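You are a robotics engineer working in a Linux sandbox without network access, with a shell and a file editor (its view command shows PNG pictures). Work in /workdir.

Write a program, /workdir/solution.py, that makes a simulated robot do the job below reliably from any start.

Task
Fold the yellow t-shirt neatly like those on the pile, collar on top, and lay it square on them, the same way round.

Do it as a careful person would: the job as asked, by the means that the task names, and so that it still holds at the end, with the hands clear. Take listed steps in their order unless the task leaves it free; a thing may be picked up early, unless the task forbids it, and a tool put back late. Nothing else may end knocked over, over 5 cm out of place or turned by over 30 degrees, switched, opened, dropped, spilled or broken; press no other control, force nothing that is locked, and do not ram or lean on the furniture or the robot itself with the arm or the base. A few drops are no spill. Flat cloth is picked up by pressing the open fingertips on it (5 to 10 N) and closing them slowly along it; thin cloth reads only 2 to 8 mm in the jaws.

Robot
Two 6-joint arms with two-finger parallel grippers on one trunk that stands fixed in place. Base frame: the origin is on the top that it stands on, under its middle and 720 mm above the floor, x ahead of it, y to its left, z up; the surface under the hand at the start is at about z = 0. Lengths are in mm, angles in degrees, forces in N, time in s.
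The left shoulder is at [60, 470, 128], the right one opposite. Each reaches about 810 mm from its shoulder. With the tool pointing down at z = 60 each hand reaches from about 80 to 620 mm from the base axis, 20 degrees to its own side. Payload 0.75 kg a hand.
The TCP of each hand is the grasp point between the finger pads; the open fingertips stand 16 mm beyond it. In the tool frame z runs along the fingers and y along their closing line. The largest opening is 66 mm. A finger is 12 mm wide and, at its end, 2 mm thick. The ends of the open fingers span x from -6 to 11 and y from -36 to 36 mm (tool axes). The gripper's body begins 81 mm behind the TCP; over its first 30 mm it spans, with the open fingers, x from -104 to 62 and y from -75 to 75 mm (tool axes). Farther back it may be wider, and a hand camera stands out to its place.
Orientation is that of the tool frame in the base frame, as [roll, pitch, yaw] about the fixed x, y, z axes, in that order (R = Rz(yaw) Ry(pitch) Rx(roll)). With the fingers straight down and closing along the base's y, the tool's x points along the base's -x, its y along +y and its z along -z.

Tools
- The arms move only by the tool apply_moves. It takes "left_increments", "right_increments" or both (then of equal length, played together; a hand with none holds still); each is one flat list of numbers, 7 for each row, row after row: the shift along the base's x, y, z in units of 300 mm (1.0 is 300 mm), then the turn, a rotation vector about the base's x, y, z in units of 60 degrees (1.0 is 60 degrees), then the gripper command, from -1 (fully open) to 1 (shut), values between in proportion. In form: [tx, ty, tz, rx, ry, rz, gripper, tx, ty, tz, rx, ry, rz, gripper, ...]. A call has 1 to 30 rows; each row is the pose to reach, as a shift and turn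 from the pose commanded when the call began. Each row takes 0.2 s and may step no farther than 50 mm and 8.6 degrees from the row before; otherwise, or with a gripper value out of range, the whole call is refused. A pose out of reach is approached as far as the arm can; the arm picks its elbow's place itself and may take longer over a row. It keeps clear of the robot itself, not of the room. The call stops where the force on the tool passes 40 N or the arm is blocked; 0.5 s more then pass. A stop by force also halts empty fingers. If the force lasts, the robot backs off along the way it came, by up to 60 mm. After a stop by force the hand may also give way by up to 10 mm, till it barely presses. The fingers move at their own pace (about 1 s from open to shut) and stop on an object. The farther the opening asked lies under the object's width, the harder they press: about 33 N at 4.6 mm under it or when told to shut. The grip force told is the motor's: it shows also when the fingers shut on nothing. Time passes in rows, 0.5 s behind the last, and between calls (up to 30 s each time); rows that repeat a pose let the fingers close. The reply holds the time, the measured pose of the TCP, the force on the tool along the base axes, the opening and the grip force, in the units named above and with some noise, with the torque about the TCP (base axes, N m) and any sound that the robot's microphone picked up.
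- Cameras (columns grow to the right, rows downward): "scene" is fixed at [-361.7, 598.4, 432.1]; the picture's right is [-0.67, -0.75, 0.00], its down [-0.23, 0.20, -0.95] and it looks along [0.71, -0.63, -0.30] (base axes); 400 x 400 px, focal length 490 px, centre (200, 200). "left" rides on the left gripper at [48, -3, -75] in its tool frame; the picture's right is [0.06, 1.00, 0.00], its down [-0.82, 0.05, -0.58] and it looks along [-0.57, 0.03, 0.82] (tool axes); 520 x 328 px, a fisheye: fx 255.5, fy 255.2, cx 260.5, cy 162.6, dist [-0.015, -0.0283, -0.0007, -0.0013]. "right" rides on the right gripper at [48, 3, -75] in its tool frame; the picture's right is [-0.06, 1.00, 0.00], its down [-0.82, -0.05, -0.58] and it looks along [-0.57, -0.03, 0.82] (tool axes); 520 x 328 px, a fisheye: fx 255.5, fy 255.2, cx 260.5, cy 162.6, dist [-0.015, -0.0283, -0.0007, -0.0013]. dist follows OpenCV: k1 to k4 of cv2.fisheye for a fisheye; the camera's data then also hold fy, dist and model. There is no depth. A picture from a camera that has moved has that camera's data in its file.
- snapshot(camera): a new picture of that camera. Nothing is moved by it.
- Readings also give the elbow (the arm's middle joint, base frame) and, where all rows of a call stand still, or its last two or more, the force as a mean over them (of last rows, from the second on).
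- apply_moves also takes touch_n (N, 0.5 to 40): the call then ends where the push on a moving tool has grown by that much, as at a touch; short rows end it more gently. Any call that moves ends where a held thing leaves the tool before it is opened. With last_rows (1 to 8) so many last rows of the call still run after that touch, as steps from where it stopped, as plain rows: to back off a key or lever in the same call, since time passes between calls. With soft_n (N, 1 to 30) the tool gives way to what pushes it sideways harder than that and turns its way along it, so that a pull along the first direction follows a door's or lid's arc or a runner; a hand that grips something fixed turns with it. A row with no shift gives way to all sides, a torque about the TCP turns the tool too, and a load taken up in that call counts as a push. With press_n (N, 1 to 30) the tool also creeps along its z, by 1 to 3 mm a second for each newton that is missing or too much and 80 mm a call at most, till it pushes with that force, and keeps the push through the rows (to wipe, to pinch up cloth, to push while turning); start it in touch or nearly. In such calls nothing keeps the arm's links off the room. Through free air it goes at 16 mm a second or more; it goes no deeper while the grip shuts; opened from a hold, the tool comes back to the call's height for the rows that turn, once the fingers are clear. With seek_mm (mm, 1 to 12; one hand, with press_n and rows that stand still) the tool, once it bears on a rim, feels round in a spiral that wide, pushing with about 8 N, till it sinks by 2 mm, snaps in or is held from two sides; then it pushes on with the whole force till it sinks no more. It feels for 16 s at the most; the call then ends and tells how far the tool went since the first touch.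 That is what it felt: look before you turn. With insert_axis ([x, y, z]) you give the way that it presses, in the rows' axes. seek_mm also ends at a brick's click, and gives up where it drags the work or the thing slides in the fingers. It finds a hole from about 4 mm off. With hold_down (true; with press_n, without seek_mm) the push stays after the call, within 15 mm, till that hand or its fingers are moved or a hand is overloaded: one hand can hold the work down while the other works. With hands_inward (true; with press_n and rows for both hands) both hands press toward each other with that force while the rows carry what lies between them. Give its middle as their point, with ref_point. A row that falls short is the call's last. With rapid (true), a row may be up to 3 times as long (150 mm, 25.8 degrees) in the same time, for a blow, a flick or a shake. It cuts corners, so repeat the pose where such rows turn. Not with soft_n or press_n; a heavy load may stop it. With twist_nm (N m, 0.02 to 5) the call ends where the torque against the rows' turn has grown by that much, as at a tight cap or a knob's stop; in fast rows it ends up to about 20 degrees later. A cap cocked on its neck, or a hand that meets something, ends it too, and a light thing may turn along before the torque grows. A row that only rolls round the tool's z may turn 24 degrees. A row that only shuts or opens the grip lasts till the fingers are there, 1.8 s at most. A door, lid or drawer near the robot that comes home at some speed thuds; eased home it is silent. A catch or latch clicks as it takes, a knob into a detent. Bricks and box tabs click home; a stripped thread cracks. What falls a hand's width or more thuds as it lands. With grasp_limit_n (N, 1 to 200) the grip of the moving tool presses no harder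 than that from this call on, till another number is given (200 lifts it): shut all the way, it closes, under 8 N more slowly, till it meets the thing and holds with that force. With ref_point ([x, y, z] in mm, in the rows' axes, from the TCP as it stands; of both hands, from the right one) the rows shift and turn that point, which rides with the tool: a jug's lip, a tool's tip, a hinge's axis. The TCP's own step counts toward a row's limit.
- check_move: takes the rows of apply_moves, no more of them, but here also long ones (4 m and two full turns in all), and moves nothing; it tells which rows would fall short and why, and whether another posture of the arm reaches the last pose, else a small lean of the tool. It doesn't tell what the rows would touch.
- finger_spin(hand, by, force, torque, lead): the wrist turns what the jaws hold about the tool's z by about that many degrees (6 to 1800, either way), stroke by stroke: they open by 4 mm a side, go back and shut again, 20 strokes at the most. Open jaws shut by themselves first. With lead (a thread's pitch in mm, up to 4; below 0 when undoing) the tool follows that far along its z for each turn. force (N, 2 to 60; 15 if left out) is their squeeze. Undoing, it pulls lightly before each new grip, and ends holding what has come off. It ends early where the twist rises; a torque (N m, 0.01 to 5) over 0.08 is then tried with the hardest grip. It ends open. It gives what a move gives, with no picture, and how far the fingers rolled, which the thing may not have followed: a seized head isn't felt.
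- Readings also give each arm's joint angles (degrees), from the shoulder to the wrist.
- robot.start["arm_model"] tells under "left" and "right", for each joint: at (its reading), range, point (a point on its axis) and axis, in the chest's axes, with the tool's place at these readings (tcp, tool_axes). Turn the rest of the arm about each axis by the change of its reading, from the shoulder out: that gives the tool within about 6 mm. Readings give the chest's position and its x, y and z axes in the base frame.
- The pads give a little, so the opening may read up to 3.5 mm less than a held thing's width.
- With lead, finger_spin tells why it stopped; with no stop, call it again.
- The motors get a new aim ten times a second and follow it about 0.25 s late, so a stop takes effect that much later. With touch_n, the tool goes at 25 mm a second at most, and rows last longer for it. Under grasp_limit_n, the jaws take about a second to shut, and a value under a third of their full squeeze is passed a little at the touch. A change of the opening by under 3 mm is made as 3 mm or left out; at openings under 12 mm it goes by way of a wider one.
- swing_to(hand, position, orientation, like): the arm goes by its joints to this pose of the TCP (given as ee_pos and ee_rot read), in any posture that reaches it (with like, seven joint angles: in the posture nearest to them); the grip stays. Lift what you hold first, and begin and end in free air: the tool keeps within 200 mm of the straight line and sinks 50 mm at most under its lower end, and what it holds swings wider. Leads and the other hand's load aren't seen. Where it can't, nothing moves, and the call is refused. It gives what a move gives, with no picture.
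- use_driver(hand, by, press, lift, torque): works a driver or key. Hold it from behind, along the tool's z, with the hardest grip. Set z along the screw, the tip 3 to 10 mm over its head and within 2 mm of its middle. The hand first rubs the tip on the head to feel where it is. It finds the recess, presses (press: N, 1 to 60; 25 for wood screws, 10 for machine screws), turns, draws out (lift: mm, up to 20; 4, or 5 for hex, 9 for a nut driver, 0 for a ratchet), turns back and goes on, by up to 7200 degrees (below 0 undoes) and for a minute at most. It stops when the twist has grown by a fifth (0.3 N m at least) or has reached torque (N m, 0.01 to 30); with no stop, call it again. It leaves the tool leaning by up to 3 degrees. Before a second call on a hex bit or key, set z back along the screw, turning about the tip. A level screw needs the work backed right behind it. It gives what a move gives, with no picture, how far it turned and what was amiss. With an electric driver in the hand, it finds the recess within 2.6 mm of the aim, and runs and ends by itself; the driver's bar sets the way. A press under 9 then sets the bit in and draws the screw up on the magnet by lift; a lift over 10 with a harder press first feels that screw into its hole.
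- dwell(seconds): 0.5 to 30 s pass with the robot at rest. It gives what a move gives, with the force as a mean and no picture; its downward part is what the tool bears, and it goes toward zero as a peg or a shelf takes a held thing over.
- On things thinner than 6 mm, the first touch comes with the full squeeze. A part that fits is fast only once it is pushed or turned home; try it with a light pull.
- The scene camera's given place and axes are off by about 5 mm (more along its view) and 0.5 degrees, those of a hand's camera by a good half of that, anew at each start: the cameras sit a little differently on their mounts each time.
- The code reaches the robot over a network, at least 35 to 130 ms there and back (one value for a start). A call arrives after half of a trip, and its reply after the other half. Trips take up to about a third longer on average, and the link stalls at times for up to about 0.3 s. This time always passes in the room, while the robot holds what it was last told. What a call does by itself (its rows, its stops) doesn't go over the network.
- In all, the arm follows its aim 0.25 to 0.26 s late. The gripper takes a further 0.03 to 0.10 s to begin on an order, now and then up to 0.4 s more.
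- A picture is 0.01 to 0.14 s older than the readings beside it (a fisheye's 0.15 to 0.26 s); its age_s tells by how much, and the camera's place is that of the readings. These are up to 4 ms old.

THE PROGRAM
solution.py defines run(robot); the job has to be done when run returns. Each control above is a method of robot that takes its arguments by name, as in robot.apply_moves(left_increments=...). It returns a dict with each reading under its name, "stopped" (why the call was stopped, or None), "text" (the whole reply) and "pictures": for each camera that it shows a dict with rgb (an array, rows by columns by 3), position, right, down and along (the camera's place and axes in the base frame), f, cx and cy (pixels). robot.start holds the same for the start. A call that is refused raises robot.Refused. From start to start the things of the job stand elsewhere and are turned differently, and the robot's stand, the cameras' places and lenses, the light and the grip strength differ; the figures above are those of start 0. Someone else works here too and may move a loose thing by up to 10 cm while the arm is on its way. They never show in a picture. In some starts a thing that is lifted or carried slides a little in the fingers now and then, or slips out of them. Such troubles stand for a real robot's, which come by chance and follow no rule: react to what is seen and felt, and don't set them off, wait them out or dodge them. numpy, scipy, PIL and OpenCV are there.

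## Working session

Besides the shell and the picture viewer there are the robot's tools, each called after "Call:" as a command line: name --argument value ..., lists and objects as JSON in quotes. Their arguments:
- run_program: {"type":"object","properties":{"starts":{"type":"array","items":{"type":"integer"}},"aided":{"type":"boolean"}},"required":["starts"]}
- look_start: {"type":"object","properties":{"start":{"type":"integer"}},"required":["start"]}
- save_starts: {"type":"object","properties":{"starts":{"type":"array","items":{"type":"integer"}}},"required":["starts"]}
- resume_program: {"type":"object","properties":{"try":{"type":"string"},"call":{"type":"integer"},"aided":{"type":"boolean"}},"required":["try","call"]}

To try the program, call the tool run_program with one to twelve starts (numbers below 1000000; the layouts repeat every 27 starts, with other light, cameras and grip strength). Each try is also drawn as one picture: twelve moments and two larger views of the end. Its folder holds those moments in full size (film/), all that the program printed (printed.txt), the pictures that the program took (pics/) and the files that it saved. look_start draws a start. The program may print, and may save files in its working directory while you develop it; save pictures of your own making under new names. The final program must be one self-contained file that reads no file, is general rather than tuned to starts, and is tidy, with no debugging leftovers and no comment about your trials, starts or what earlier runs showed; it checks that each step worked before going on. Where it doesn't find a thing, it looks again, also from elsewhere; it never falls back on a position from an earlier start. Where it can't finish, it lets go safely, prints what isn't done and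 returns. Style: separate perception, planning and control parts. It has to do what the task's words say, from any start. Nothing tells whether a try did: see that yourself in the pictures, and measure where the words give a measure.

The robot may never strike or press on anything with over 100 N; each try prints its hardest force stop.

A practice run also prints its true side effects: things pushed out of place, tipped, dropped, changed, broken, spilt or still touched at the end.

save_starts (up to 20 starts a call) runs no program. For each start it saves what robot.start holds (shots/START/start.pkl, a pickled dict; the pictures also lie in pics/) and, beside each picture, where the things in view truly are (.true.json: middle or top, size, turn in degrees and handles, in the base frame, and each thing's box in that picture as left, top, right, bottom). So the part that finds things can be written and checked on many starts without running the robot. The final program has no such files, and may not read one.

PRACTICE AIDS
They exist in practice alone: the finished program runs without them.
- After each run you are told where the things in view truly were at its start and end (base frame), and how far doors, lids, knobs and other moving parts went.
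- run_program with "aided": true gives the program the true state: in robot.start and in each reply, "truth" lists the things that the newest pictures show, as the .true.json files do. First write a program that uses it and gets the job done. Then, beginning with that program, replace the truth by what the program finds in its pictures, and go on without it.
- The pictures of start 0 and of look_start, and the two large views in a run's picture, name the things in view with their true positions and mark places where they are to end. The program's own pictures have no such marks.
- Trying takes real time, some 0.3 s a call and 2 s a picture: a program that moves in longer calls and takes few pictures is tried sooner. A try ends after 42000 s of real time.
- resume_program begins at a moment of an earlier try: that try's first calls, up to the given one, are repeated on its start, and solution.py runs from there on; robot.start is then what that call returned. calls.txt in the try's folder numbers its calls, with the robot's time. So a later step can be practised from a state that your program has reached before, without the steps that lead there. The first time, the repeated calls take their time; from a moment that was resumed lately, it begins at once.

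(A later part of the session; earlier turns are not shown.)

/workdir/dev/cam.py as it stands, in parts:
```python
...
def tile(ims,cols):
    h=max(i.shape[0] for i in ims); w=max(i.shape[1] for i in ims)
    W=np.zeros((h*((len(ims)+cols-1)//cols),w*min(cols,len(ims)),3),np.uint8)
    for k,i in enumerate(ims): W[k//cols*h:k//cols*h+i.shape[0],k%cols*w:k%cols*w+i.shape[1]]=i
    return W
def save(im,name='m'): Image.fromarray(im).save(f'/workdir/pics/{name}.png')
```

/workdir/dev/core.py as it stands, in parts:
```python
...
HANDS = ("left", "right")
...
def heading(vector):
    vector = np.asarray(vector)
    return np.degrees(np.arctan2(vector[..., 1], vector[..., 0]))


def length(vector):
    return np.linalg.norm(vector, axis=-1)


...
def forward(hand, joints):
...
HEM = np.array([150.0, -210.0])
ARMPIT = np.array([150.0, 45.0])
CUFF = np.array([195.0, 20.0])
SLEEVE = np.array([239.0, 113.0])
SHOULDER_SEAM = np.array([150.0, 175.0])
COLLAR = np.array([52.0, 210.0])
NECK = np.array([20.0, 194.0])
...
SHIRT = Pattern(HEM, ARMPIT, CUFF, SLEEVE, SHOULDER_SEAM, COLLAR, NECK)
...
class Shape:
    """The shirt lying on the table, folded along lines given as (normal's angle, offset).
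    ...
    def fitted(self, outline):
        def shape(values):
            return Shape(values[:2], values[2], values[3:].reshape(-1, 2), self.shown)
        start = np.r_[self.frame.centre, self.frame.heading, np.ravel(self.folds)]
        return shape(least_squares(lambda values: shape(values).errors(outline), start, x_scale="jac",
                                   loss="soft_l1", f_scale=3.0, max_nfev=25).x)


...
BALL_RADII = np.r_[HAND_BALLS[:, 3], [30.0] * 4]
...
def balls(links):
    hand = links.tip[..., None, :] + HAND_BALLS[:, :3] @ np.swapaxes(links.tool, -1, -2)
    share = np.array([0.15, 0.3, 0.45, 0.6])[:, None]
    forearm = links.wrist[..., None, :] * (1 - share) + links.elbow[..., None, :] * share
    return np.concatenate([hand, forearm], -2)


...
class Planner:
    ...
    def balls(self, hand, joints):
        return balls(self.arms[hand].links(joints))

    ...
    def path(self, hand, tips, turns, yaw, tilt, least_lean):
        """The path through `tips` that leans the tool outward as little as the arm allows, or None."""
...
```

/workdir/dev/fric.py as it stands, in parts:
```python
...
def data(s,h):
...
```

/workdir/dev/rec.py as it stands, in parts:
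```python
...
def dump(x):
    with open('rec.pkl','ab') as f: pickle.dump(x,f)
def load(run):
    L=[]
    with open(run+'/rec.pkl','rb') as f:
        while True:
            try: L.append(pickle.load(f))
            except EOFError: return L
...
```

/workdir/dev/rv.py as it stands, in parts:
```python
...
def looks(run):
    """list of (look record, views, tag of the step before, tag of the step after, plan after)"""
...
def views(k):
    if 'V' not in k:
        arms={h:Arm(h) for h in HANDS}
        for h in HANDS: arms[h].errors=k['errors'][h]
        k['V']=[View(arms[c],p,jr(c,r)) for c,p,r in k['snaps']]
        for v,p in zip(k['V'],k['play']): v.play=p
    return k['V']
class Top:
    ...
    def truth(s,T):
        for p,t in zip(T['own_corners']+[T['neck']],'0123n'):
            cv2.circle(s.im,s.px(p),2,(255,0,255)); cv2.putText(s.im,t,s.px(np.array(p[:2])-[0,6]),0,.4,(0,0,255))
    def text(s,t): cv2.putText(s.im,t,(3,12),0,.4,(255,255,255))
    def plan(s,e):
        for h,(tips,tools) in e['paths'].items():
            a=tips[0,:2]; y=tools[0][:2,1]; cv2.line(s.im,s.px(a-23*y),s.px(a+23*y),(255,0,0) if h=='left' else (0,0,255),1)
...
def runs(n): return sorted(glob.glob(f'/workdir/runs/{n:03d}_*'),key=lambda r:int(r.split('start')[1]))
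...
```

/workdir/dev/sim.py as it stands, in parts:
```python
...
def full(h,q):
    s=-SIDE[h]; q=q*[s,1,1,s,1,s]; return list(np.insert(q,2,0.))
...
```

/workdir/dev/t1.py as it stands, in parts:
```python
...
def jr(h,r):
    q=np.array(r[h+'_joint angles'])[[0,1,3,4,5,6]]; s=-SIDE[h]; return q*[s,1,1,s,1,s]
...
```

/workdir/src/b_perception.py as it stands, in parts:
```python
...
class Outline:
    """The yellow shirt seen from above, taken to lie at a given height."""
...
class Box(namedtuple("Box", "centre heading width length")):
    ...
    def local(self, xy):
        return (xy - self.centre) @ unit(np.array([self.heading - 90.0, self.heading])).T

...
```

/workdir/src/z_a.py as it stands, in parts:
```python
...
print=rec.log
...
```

View /workdir/pics/a.png

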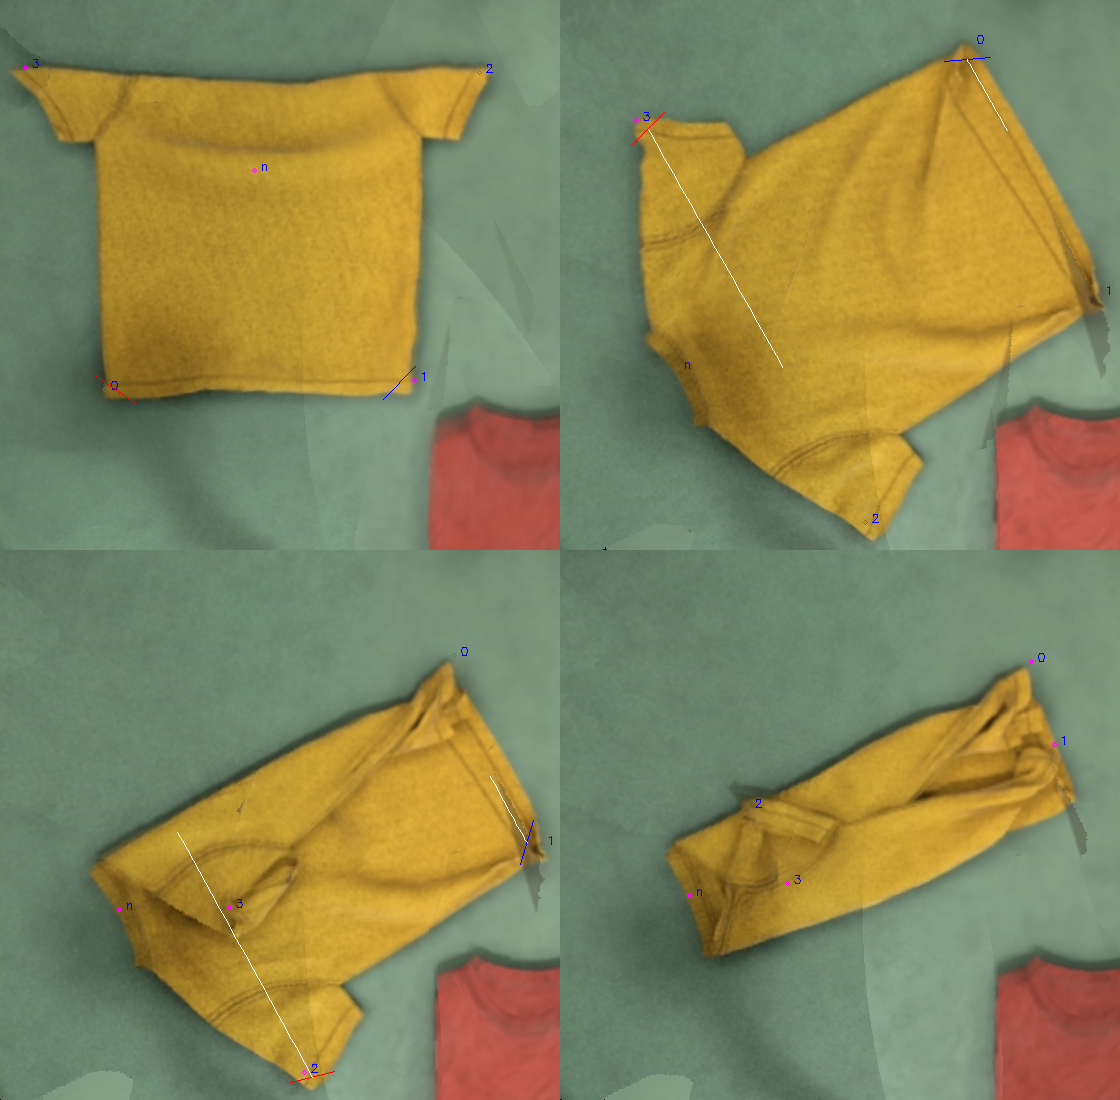

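View /workdir/pics/b.png

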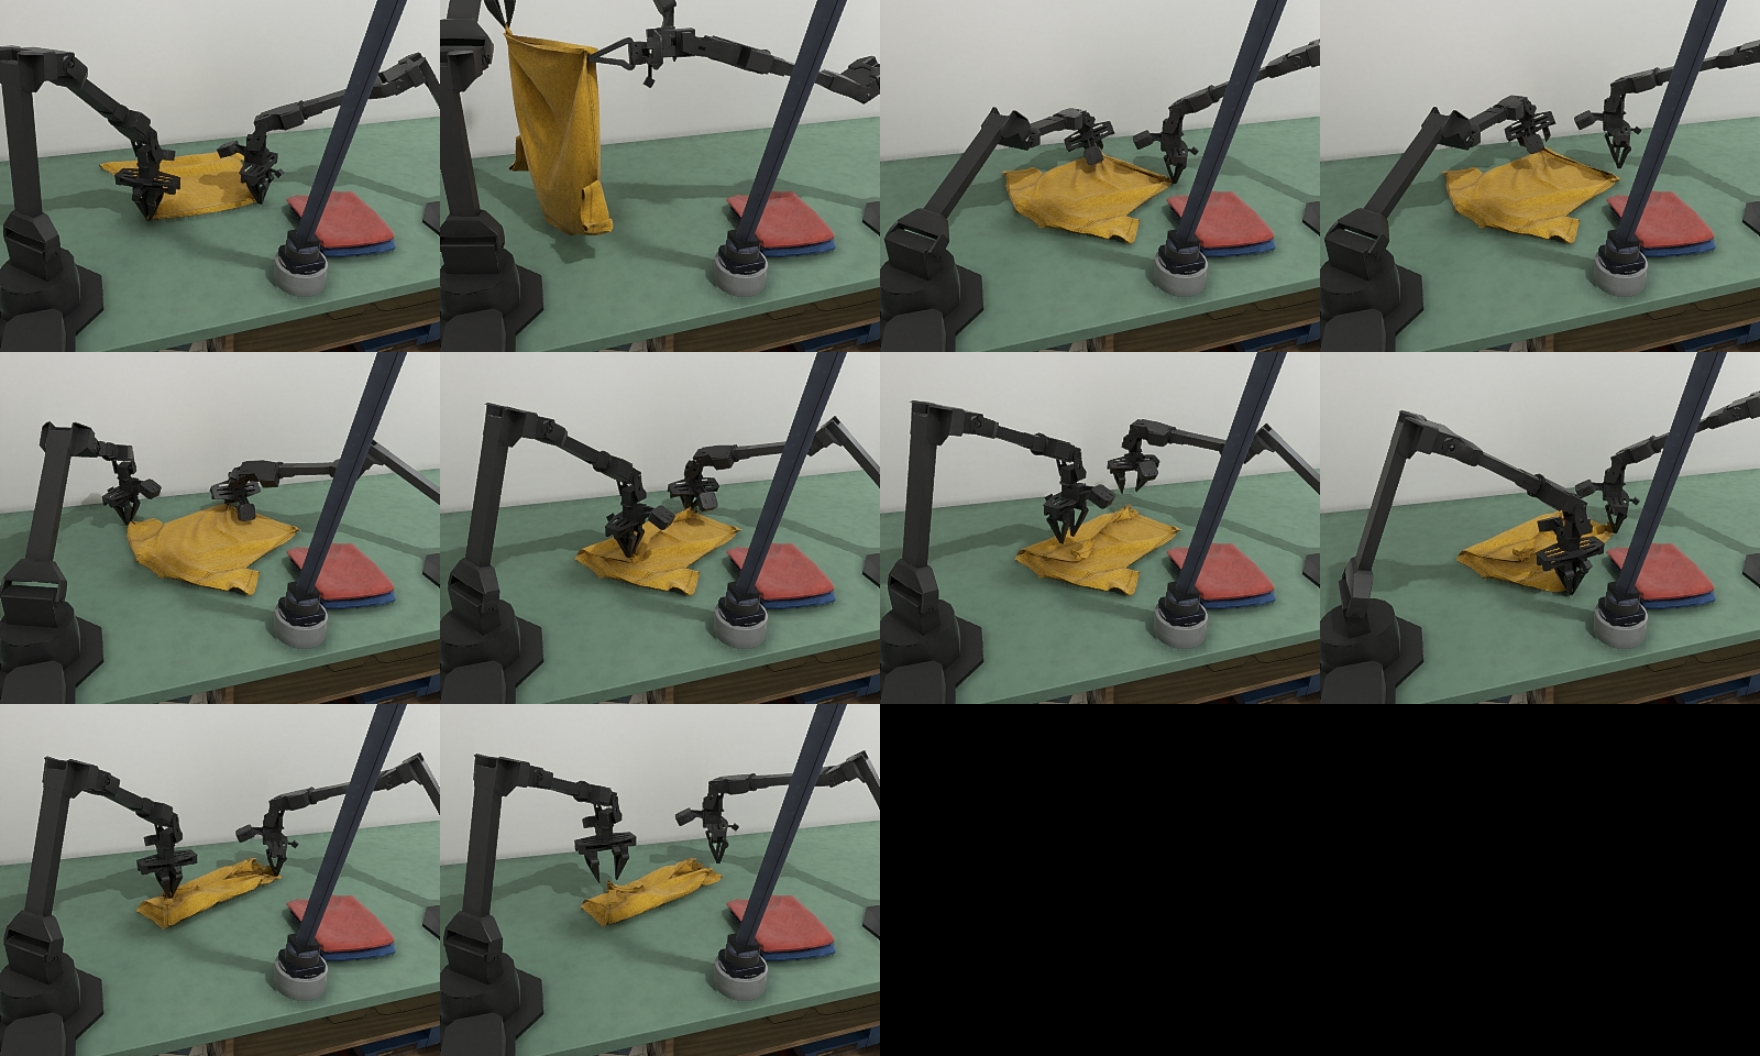

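```bash
cd /workdir/dev && python3 -c "
from rv import *
ims=[]
for r in runs(18):
    st=int(r.split('start')[1]); K=looks(r); last=None
    for i,k in enumerate(K):
        if i==1 or (st in(4,5,10) and i<8 and i>0) or (st in (1,21) and 3<i<10):
            key=np.round(np.array(k['truth']['own_corners']))
            if last is not None and np.abs(key-last).max()<5: continue
            last=key
            t=Top(views(k),k['height'],res=2.6,x=(90,690),y=(-200,450)); t.truth(k['truth']); t.text(f\"{st}#{i} {k['before']}\")
            for e in k['plans']: t.plan(e)
            ims.append(t.im)
save(tile(ims,7),'b')
import rec
for st,lo,hi in((0,133,139),(2,121,128),(3,133,139),(3,182,188),(22,173,182),(17,1,16)):
    print('==',st)
    for e in rec.load(f'/workdir/runs/018_start{st}'):
        if e['kind']=='call' and lo<=e['n']<=hi and e['name']=='apply_moves':
            t=e['reply']['text']
            if 'reach' in t or e['reply']['stopped']: print(e['n'],[l for l in t.split('\n') if 'reach' in l or 'stopped' in l][0][:330],np.array(e['reply']['left_joint angles']),np.array(e['reply']['right_joint angles']),e['reply']['left_elbow'])
"
```

```text
== 0
136 right hand out of reach, approached as far as the arm can: row 11 (row 11: the arm would meet the other arm; short by 5.0 mm and 5.0 degrees) [ 57.3  47.6   0.   41.7  21.6  55.  145.9] [  47.3   48.2    0.    37.7  -31.8   59.4 -102.4] [201.1, 250.0, 286.0]
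137 left hand out of reach, approached as far as the arm can: row 2 (row 2: the arm would meet the other arm; short by 31.0 mm and 3.0 degrees) [ 57.3  47.6   0.   41.7  21.6  55.  145.9] [  47.3   48.4    0.    37.4  -31.8   59.4 -102.5] [201.1, 250.0, 286.0]
138 left hand out of reach, approached as far as the arm can: row 2 (row 2: the arm would meet the other arm; short by 32.0 mm and 3.0 degrees) [ 57.3  47.7   0.   41.7  21.6  55.  145.9] [  47.3   48.4    0.    37.4  -31.9   59.4 -102.5] [201.1, 250.0, 286.0]
139 left hand out of reach, approached as far as the arm can: row 2 (row 2: the arm would meet the other arm; short by 32.0 mm and 3.0 degrees) [ 57.3  47.7   0.   41.6  21.6  55.  145.9] [  47.3   48.4    0.    37.4  -31.9   59.4 -102.5] [201.1, 250.0, 286.0]
== 2
123 right hand out of reach, approached as far as the arm can: row 10 (row 10: the arm would meet the other arm; short by 3.0 mm and 5.0 degrees) [ 75.8  39.6   0.   50.7 -36.   72.9  86.2] [ 49.2  45.3   0.   42.7 -12.6  47.3 -95.6] [118.1, 239.9, 321.0]
125 left hand out of reach, approached as far as the arm can: row 3 (row 3: the arm would meet the other arm; short by 7.0 mm and 2.0 degrees) [ 75.4  32.4   0.   50.9 -35.6  73.5  87.8] [ 49.2  45.3   0.   42.6 -13.3  49.  -72.4] [112.9, 266.2, 348.9]
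127 left hand out of reach, approached as far as the arm can: row 1 (row 1: the arm would meet the other arm; short by 6.0 mm and 3.0 degrees) [ 75.3  32.4   0.   50.9 -35.4  73.6  87.8] [ 49.2  45.3   0.   42.6 -13.7  50.1 -64.6] [112.9, 266.2, 348.9]
== 3
135 left hand out of reach, approached as far as the arm can: row 12 (row 12: the arm would meet the other arm; short by 5.0 mm and 2.0 degrees) [ 72.4  38.4   0.   53.2 -30.1  74.2  89.2] [  50.1   45.4    0.    43.3  -12.8   45.1 -117.4] [130.0, 248.1, 326.1]
136 left hand out of reach, approached as far as the arm can: row 3 (row 3: the arm would meet the other arm; short by 36.0 mm and 4.0 degrees) [ 72.9  35.9   0.   52.9 -30.1  74.4  88.3] [  50.4   45.6    0.    43.1  -12.6   45.1 -117.5] [125.9, 256.0, 336.0]
== 3
184 stopped in row 13 (left hand): the arm was blocked (arm near the other arm); the commanded pose is now the measured one [ 73.1  35.5   0.   58.3 -30.6  70.9  85.1] [  50.3   45.1    0.    44.2  -15.3   45.4 -108.7] [124.9, 256.9, 338.0]
== 22
176 right hand out of reach, approached as far as the arm can: row 13 (row 13: the arm would meet the other arm; short by 12.0 mm and 7.0 degrees) [ 57.5  53.    0.   34.6  31.2  55.3 128.8] [  44.    45.8    0.    46.3  -31.6   55.4 -116.2] [208.1, 237.9, 260.9]
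177 left hand out of reach, approached as far as the arm can: row 2 (row 2: the arm would meet the other arm; short by 15.0 mm and 1.0 degrees) [ 57.5  53.1   0.   34.5  31.3  55.6 128.9] [  44.    45.1    0.    46.1  -31.5   55.4 -116.4] [208.1, 237.9, 260.9]
178 left hand out of reach, approached as far as the arm can: row 2 (row 2: the arm would meet the other arm; short by 12.0 mm and 1.0 degrees) [ 57.5  52.5   0.   33.   31.1  56.5 129.2] [  44.    42.9    0.    45.4  -31.5   55.7 -116.5] [207.1, 239.1, 262.9]
179 left hand out of reach, approached as far as the arm can: row 2 (row 2: the arm would meet the other arm; short by 27.0 mm and 2.0 degrees) [ 57.6  52.4   0.   32.8  31.   56.6 129.6] [  44.1   42.8    0.    45.3  -31.5   55.7 -116.5] [207.0, 239.0, 263.9]
180 left hand out of reach, approached as far as the arm can: row 1 (row 1: the arm would meet the other arm; short by 45.0 mm and 6.0 degrees) [ 57.6  52.3   0.   32.8  31.2  56.6 129.5] [  44.1   42.8    0.    45.2  -31.6   55.8 -116.5] [206.8, 239.1, 265.0]
181 left hand out of reach, approached as far as the arm can: row 2 (row 2: the arm would meet the other arm; short by 32.0 mm and 3.0 degrees) [ 57.6  52.2   0.   32.8  31.2  56.6 129.5] [  44.1   42.7    0.    45.2  -31.6   55.8 -116.5] [206.8, 239.1, 265.0]
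182 left hand out of reach, approached as far as the arm can: row 2 (row 2: the arm would meet the other arm; short by 33.0 mm and 3.0 degrees) [ 57.6  52.2   0.   32.7  31.2  56.6 129.5] [  44.1   42.7    0.    45.2  -31.6   55.8 -116.5] [206.8, 239.1, 265.0]
== 17
```

View /workdir/pics/b.png

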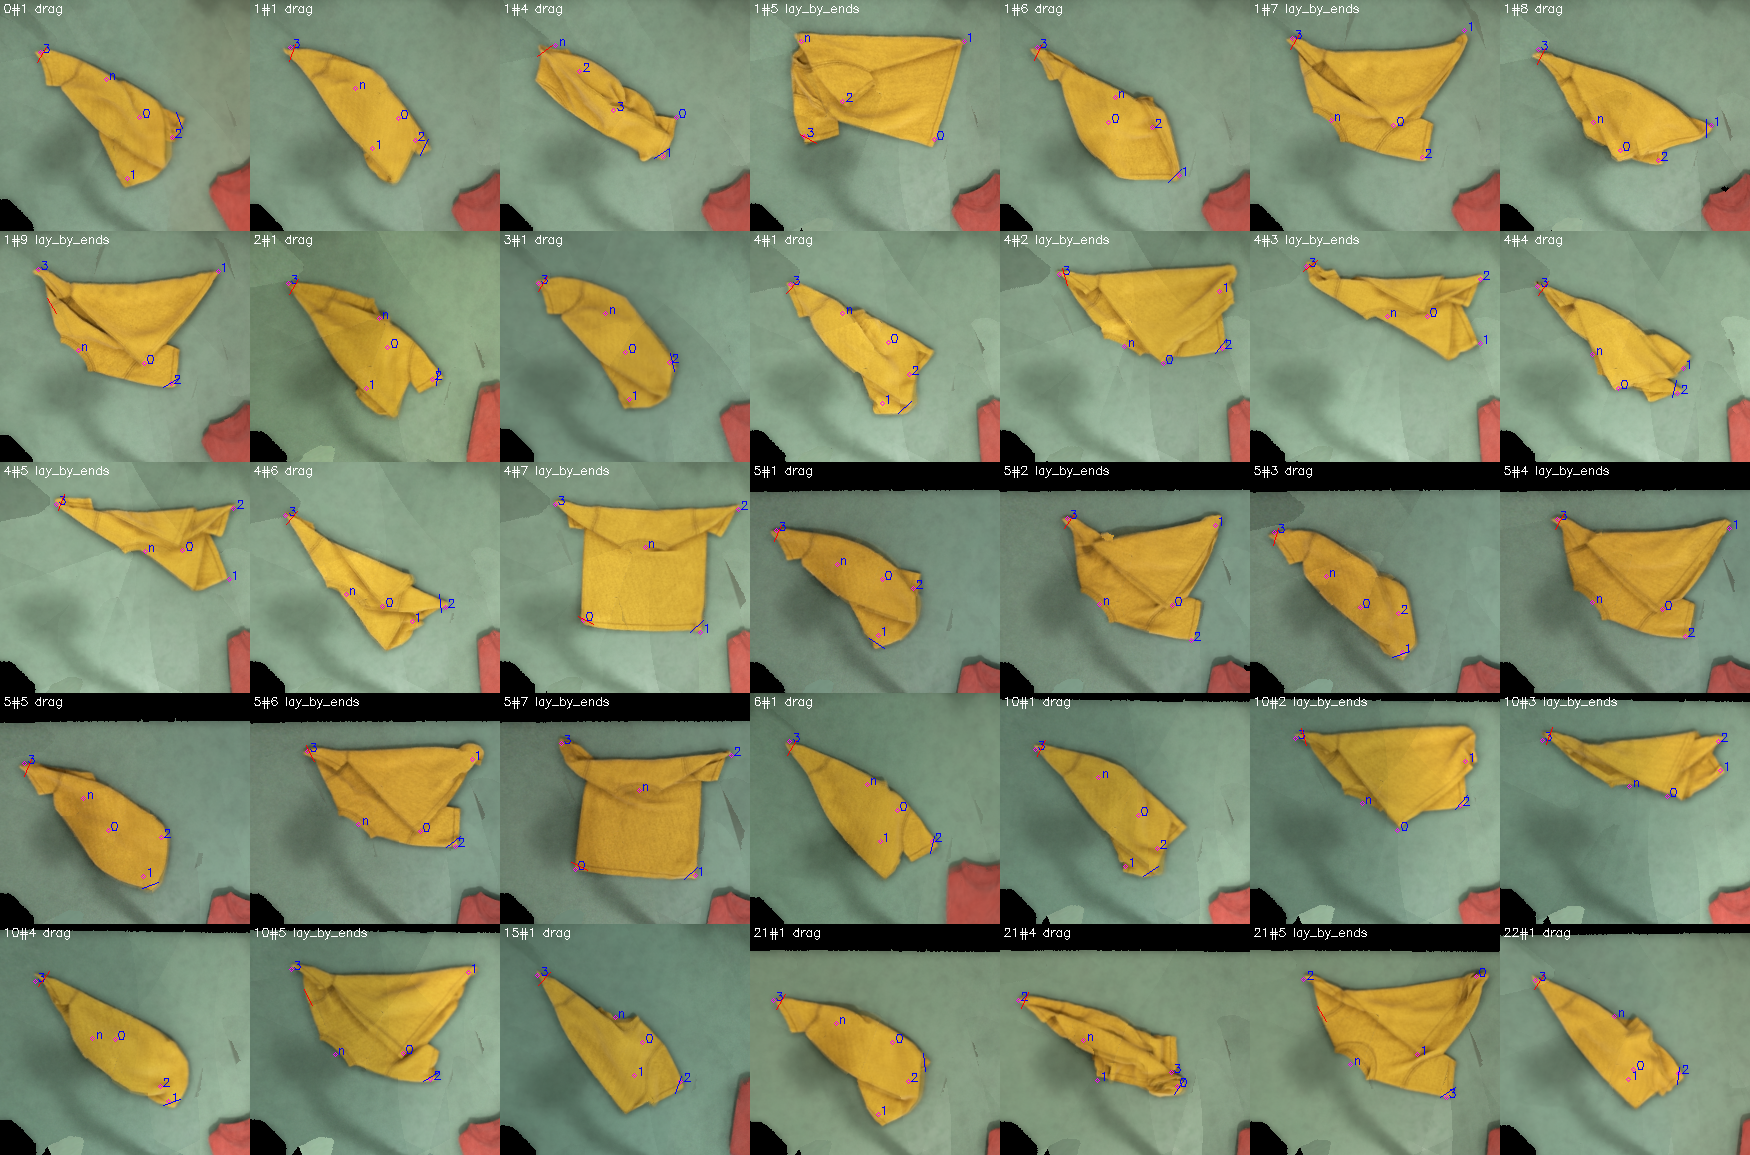

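View /workdir/runs/018_start17/film.png

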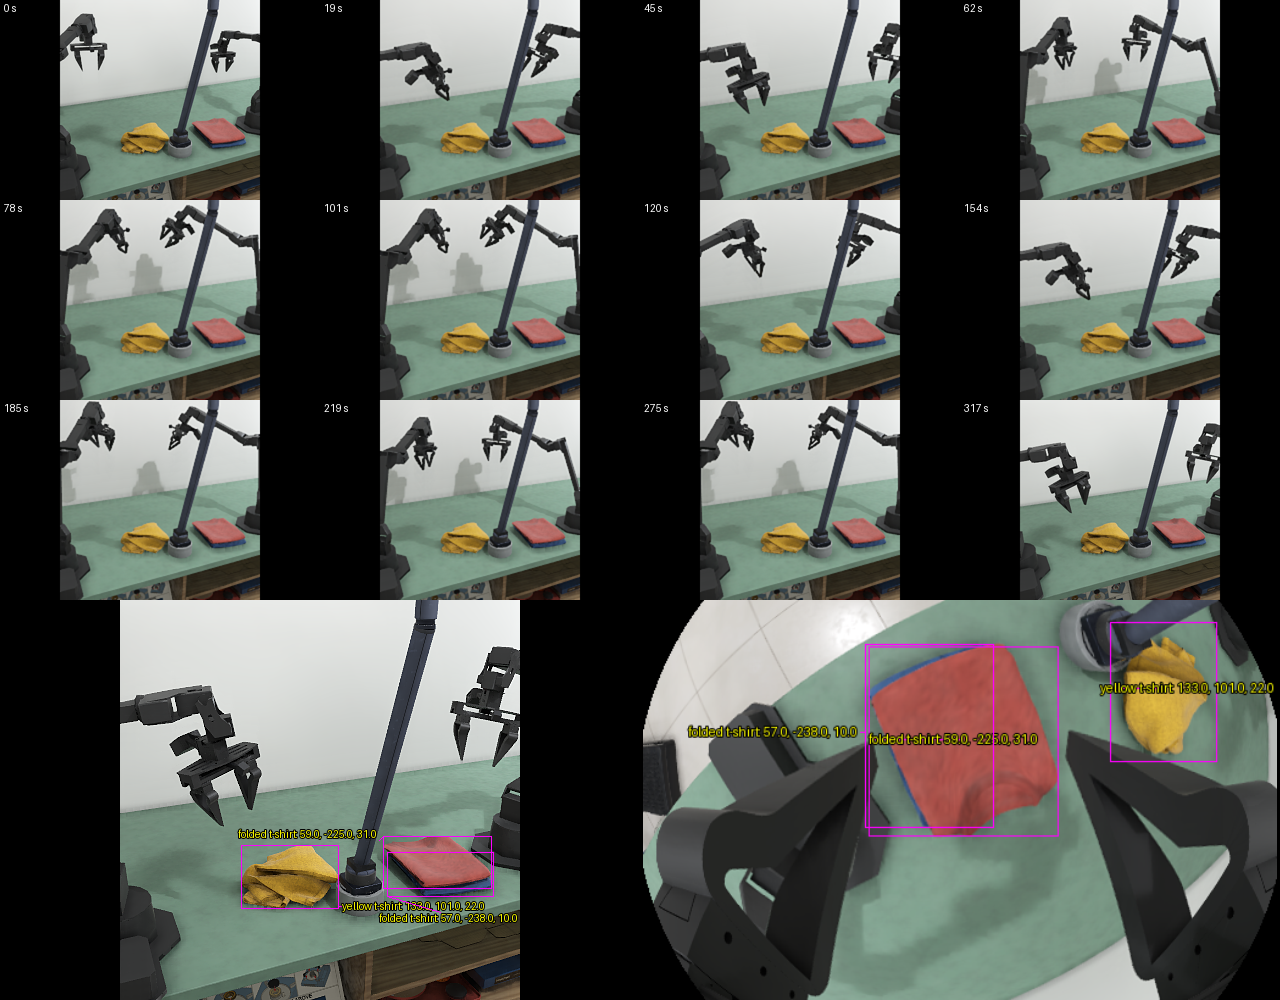

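```bash
cd /workdir/dev && python3 -c "
from rv import *
import rec
for st in (17,10,6):
    print('==',st); c=0
    for e in rec.load(f'/workdir/runs/018_start{st}'):
        if e['kind']=='call' and 16<=e['n']<=(62 if st==17 else 24) and e['name']=='apply_moves':
            r=e['reply']
            if st!=17 or r['stopped'] or e['n']<23: print(e['n'],r['stopped'] and r['stopped'][:90],np.array(r['left_joint angles']),r['left_elbow'],r['left_wrist_force'],r['left_ee_pos'])
for r in runs(18):
    K=looks(r)
    if K: n,d=K[0]['walls']; print(r[-7:],d[[0,5,15,50,85,95,100]])
"
python3 - <<'E'
import pickle,glob,numpy as np,sys
sys.path.insert(0,'/workdir/dev')
from cam import tile,save
import cv2
ims=[]
for i in range(27):
    s=pickle.load(open(f'/workdir/shots/{i}/start.pkl','rb')); im=cv2.resize(s['pictures']['scene']['rgb'],(230,230)); cv2.putText(im,str(i),(3,14),0,.5,(255,0,0)); ims.append(im)
save(tile(ims,7),'a')
E
```

```text
== 17
16 None [ 81.3 -29.1   0.  115.7  -1.6  70.  161.3] [46.0, 562.9, 419.1] [1.0, -2.2, 3.5] [107.9, 189.2, 253.5]
19 stopped in row 11 (left hand): the arm was blocked; the commanded pose is now the measured [109.4 -33.3   0.  114.9  -1.3  88.  128. ] [97.8, 577.9, 411.8] [-0.6, 1.2, -0.3] [-8.0, 263.2, 258.9]
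20 None [109.3 -33.3   0.  114.9  -1.3  88.  128.1] [97.8, 577.9, 411.8] [-0.1, 0.8, -0.1] [-7.7, 262.8, 259.0]
21 None [ 37.6   8.2   0.   52.6  -0.7  94.7 161.3] [141.1, 407.9, 415.9] [-5.4, 2.8, -5.4] [415.2, 199.4, 380.6]
39 stopped in row 11 (left hand): the arm was blocked; the commanded pose is now the measured [107.5 -33.2   0.  115.3  -0.3  86.9 128.4] [93.8, 578.9, 412.1] [-0.4, 1.6, -1.1] [-5.5, 258.9, 256.8]
59 stopped in row 10 (left hand): the arm was blocked (upper arm on something outside); the c [106.1 -33.2   0.  115.7  -0.1  85.7 129. ] [91.8, 580.0, 411.9] [-1.3, -3.1, -0.3] [-1.7, 254.8, 255.6]
== 10
16 None [ 80.4 -28.    0.  114.2  -0.6  70.8 160.1] [45.0, 557.0, 421.0] [0.4, -3.3, 2.0] [110.0, 185.2, 257.2]
19 None [112.6 -34.1   0.  114.3  -1.3  89.7 126.3] [106.3, 580.0, 409.9] [0.7, -0.1, -2.0] [-16.8, 272.9, 264.7]
22 None [44.2  3.7  0.  99.4 -2.3 43.1 92.4] [115.9, 414.9, 423.9] [-3.6, 3.4, -2.6] [409.9, 138.0, 190.3]
== 6
16 None [ 79.7 -28.3   0.  115.1  -0.4  70.  159.7] [43.9, 558.0, 419.9] [1.9, -3.2, 1.3] [113.1, 186.4, 253.3]
19 None [112.4 -34.2   0.  114.6  -0.8  89.2 126.2] [106.2, 580.9, 409.8] [0.3, -0.7, -1.7] [-17.8, 272.6, 263.4]
22 None [43.9  3.6  0.  99.8 -1.7 43.  91.7] [116.0, 416.0, 423.9] [-3.2, 2.0, -0.4] [409.0, 139.5, 188.2]
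_start0 [619.  640.  844.2 722.5 843.6 637.5 615.2]
_start1 [628.5 640.  842.5 712.5 840.2 637.5 626.1]
_start2 [618.1 640.  843.4 717.5 841.9 637.5 616.1]
_start3 [619.4 640.  843.4 725.  820.1 622.5 598.7]
_start4 [618.1 640.  845.9 720.  826.3 625.  598. ]
_start5 [616.4 640.  812.6 622.5 808.5 637.5 616.1]
_start6 [620.3 640.  842.5 710.  839.3 637.5 632.6]
start10 [619.  640.  826.3 682.5 806.4 620.  592.1]
start15 [627.7 640.  842.5 717.5 842.7 637.5 616.5]
start21 [618.6 640.  810.9 627.5 780.3 637.5 614.4]
start22 [617.3 640.  829.7 672.5 823.9 637.5 616.5]
```

View /workdir/pics/a.png

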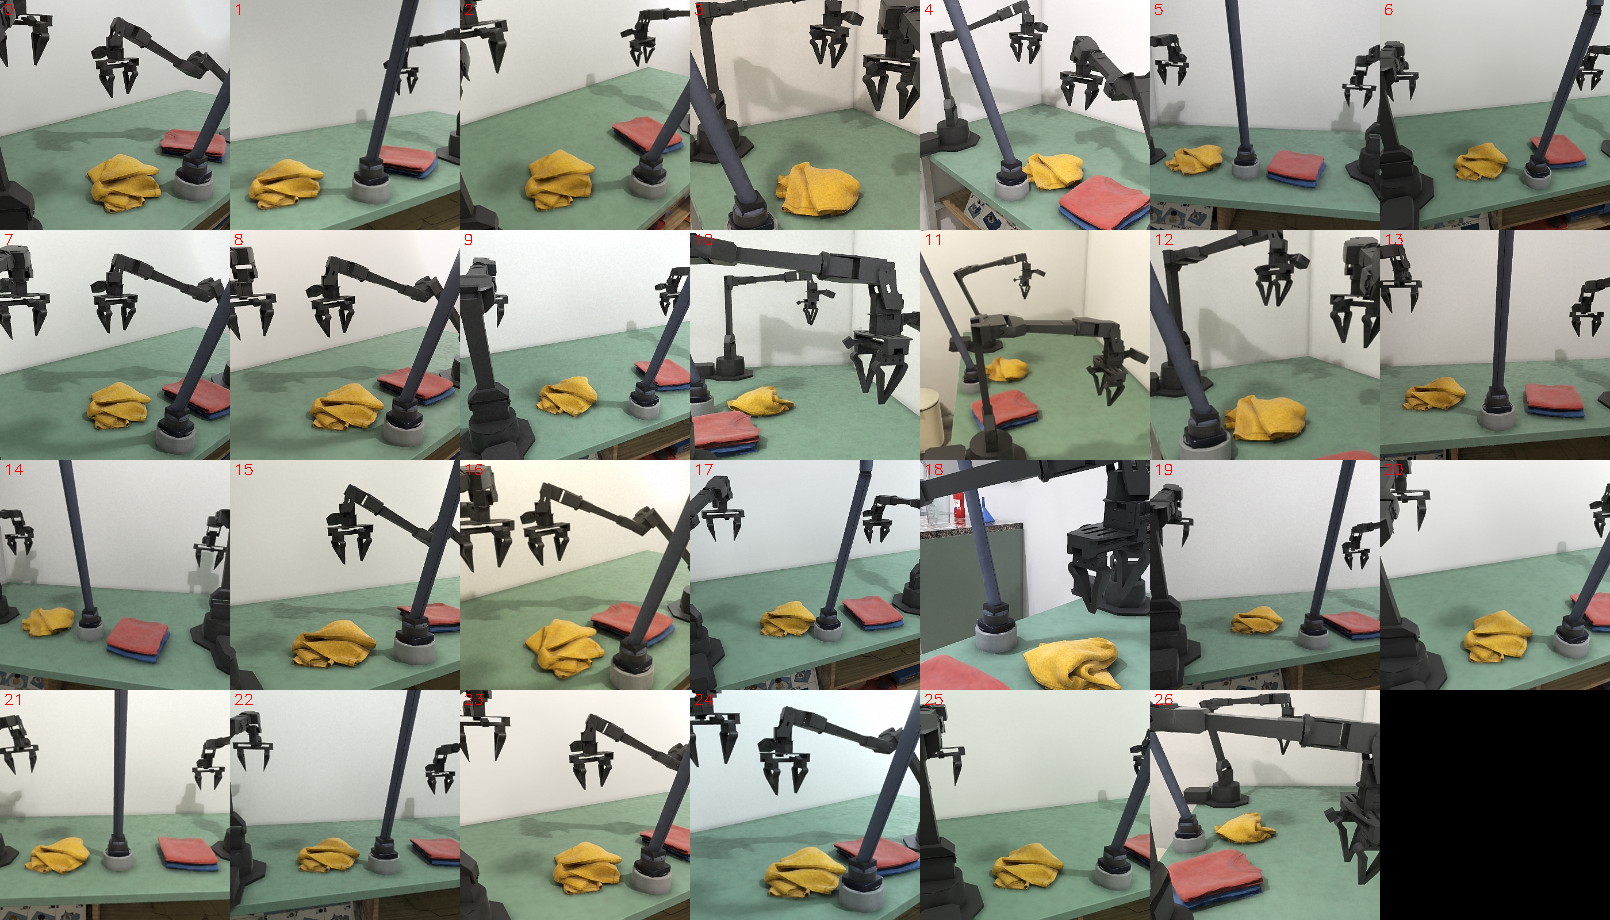

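```bash
cd /workdir/dev && python3 -c "
from rv import *
import rec
for n in (17,18):
  for r in runs(n):
    last=None;worst=[]
    for e in rec.load(r):
        if e['kind']=='plan': plan=e
        if e['kind']=='call' and e['name']=='apply_moves':
            R=e['reply']; t=R['text']
            B=[balls(forward(h,jr(h,R))) for h in HANDS]
            D=length(B[0][:,None]-B[1][None])-BALL_RADII[:,None]-BALL_RADII; i,j=np.unravel_index(D.argmin(),D.shape)
            if 'other arm' in t:
                if last is None or e['n']>last+8: print(r[-11:],e['n'],'MEET gap',D.min().round(),i,j,'tips',[forward(h,jr(h,R)).tip for h in HANDS],'goal',[p[0][0] for p in plan['paths'].values()])
                last=e['n']
            else: worst.append(D.min())
    print(r[-11:],'least ok',np.sort(worst)[:3])
" | cut -c1-250
```

```text
/017_start0 least ok [136.2 137.5 150.8]
/017_start1 least ok [141.3 142.2 142.4]
/017_start2 least ok [142.  145.8 147.5]
/017_start3 least ok [138.1 139.7 140.5]
/017_start4 least ok [117.7 119.3 119.9]
/017_start5 least ok [138.1 142.3 150.2]
/017_start6 least ok [136.4 136.9 138.5]
017_start10 least ok [134.1 134.6 136. ]
017_start15 least ok [112.7 141.5 146.6]
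017_start17 least ok [147.1 150.1 151.2]
017_start21 least ok [125.6 129.5 149.9]
017_start22 least ok [135.  139.3 142.2]
/018_start0 136 MEET gap 2.0 4 8 tips [array([ 376.6, -143.6,  127.3]), array([595.3, -34.2, 155.5])] goal [array([ 372.9, -146.2,    0. ]), array([604.3, -25.5,   0. ])]
/018_start0 155 MEET gap -2.0 4 8 tips [array([ 372.9, -151.6,  125.4]), array([597.5, -24.2, 139.4])] goal [array([ 374.1, -151.6,    0. ]), array([604.7, -25.3,   0. ])]
/018_start0 174 MEET gap 2.0 4 8 tips [array([ 380.1, -147.1,  126.6]), array([597.4, -32.1, 152.5])] goal [array([ 374.9, -150.9,    0. ]), array([603.9, -25.5,   0. ])]
/018_start0 193 MEET gap -4.0 4 8 tips [array([ 371.7, -150.2,  126.4]), array([596.5, -25. , 142.6])] goal [array([ 374.2, -150.7,    0. ]), array([604. , -25.2,   0. ])]
/018_start0 212 MEET gap 4.0 4 8 tips [array([ 377.9, -148.1,  125.9]), array([594.8, -35.2, 160.3])] goal [array([ 374.3, -151.3,    0. ]), array([604.1, -25.9,   0. ])]
/018_start0 231 MEET gap -5.0 4 8 tips [array([ 373.2, -150.3,  126.9]), array([597.4, -24. , 145.9])] goal [array([ 374.5, -150.6,    0. ]), array([604.7, -25. ,   0. ])]
/018_start0 250 MEET gap 3.0 4 8 tips [array([ 378.2, -148.1,  128.5]), array([595.4, -35.6, 157.4])] goal [array([ 374.7, -151.2,    0. ]), array([604.4, -25.6,   0. ])]
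/018_start0 269 MEET gap -10.0 4 8 tips [array([ 374.6, -149. ,  119.6]), array([599.7, -26.1, 146.3])] goal [array([ 374. , -150.8,    0. ]), array([604.1, -25.6,   0. ])]
/018_start0 288 MEET gap -5.0 4 8 tips [array([ 374.1, -151.7,  124.7]), array([597.8, -23. , 143.4])] goal [array([ 374.2, -150.9,    0. ]), array([604.1, -25.3,   0. ])]
/018_start0 307 MEET gap -6.0 4 8 tips [array([ 374. , -149.7,  125.7]), array([596.4, -24.3, 143.4])] goal [array([ 374.2, -151. ,    0. ]), array([603.8, -25.6,   0. ])]
/018_start0 least ok [-4.3 20.  21.2]
/018_start1 least ok [ 77.7  91.5 117.8]
/018_start2 123 MEET gap 26.0 8 13 tips [array([324.6, -81.6, 152.5]), array([547.8,  42.2, 157.7])] goal [array([302.5, -89.5,   0. ]), array([544.1,  62.3,   0. ])]
/018_start2 154 MEET gap 26.0 8 13 tips [array([323.3, -81.1, 148.6]), array([549. ,  43.3, 158.3])] goal [array([302.6, -89.5,   0. ]), array([544.1,  62.2,   0. ])]
/018_start2 least ok [24.8 24.9 25.4]
/018_start3 135 MEET gap 16.0 8 12 tips [array([336.6, -57.6, 136.6]), array([542. ,  53.7, 157.6])] goal [array([310.3, -85.7,   0. ]), array([538.7,  69.6,   0. ])]
/018_start3 151 MEET gap 25.0 8 12 tips [array([332.9, -62.2, 132.8]), array([538.4,  56.6, 160.9])] goal [array([310.5, -87.1,   0. ]), array([538.,  70.,   0.])]
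/018_start3 169 MEET gap 18.0 8 12 tips [array([330.6, -57. , 137.8]), array([542.8,  49.1, 156.4])] goal [array([306., -81.,   0.]), array([542.6,  63.5,   0. ])]
/018_start3 184 MEET gap 19.0 8 12 tips [array([328.1, -55.5, 138.1]), array([543.3,  48.6, 155. ])] goal [array([304.9, -78.7,   0. ]), array([542.7,  62.7,   0. ])]
/018_start3 199 MEET gap 15.0 8 12 tips [array([340.9, -58. , 140.9]), array([542.2,  48.1, 162.9])] goal [array([310.6, -86.8,   0. ]), array([539.5,  67.7,   0. ])]
/018_start3 least ok [15.2 16.4 19.6]
/018_start4 least ok [ 96.1 102.7 136.9]
/018_start5 least ok [106.1 117.6 136.5]
/018_start6 least ok [ 92.2  98.4 109.7]
018_start10 least ok [126.8 131.9 160.9]
018_start15 least ok [ 95.6  97.3 119.8]
018_start17 least ok [157.6 158.4 158.6]
018_start21 least ok [ 83.7 101.1 106.3]
018_start22 176 MEET gap 11.0 4 8 tips [array([ 360.9, -173.3,  127.2]), array([608.9, -69.3, 127.9])] goal [array([ 362.5, -169.6,    0. ]), array([602.8, -51.4,   0. ])]
018_start22 least ok [2.8 3.  3.2]
```

```bash
cd /workdir/dev && cat > /tmp/pat.py <<'E'
import sys; sys.path.insert(0,'/workdir/dev')
from rv import *
im=np.full((560,1200,3),255,np.uint8); data=[]
for n in (17,18):
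  for r in runs(n):
    last=None
    for i,k in enumerate(looks(r)):
        key=np.round(np.array(k['truth']['own_corners']))
        if last is not None and np.abs(key-last).max()<5: continue
        last=key
        o=Outline(views(k),k['height']); o.views=None
        data.append((n,int(r.split('start')[1]),i,k['before'],o,k['truth']))
import pickle; pickle.dump(data,open('/tmp/outl.pkl','wb'))
print(len(data))
E
time python3 /tmp/pat.py; cat > /tmp/pat2.py <<'E'
import sys; sys.path.insert(0,'/workdir/dev')
from rv import *
import pickle
D=pickle.load(open('/tmp/outl.pkl','rb')); ims=[np.full((800,560,3),255,np.uint8) for _ in range(2)]
def px(L): return np.c_[20+np.abs(L[:,0])*2,480-L[:,1]*2+0].astype(np.int32)
ims=[np.full((960,560,3),255,np.uint8) for _ in range(2)]
rng=np.random.default_rng(0)
for n,st,i,b,o,T in D:
    oc=np.array(T['own_corners'])[:,:2]; nk=np.array(T['neck'][:2])
    if b=='lay_by_hem':
        s=Shape((nk+oc[:2].mean(0))/2,heading(nk-oc[:2].mean(0))); j=0
    elif b=='lay_by_ends' and length(oc[0]-oc[1])>295 and length(oc[2]-oc[3])>430:
        s=Shape(oc[:2].mean(0)+[205,0],0,[(90,100)],SHIRT); j=1
    else: continue
    s=s.fitted(o); L=s.frame.local(o.points); col=tuple(int(c) for c in rng.integers(0,220,3))
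    for p in px(L): cv2.circle(ims[j],tuple(int(v) for v in p),1,col,-1)
for im in ims:
    for u in range(0,260,50): cv2.line(im,(20+2*u,0),(20+2*u,960),(200,200,200))
    for v in range(-200,230,50): cv2.line(im,(0,480-2*v),(560,480-2*v),(200,200,200))
    cv2.polylines(im,[px(np.array([[0,HEM[1]],HEM,ARMPIT,CUFF,SLEEVE,SHOULDER_SEAM,COLLAR,NECK]))],False,(255,0,0))
save(tile(ims,2),'a')
E
python3 /tmp/pat2.py
```

```text
167
real	1m0.527s
user	0m57.736s
sys	0m3.002s
```

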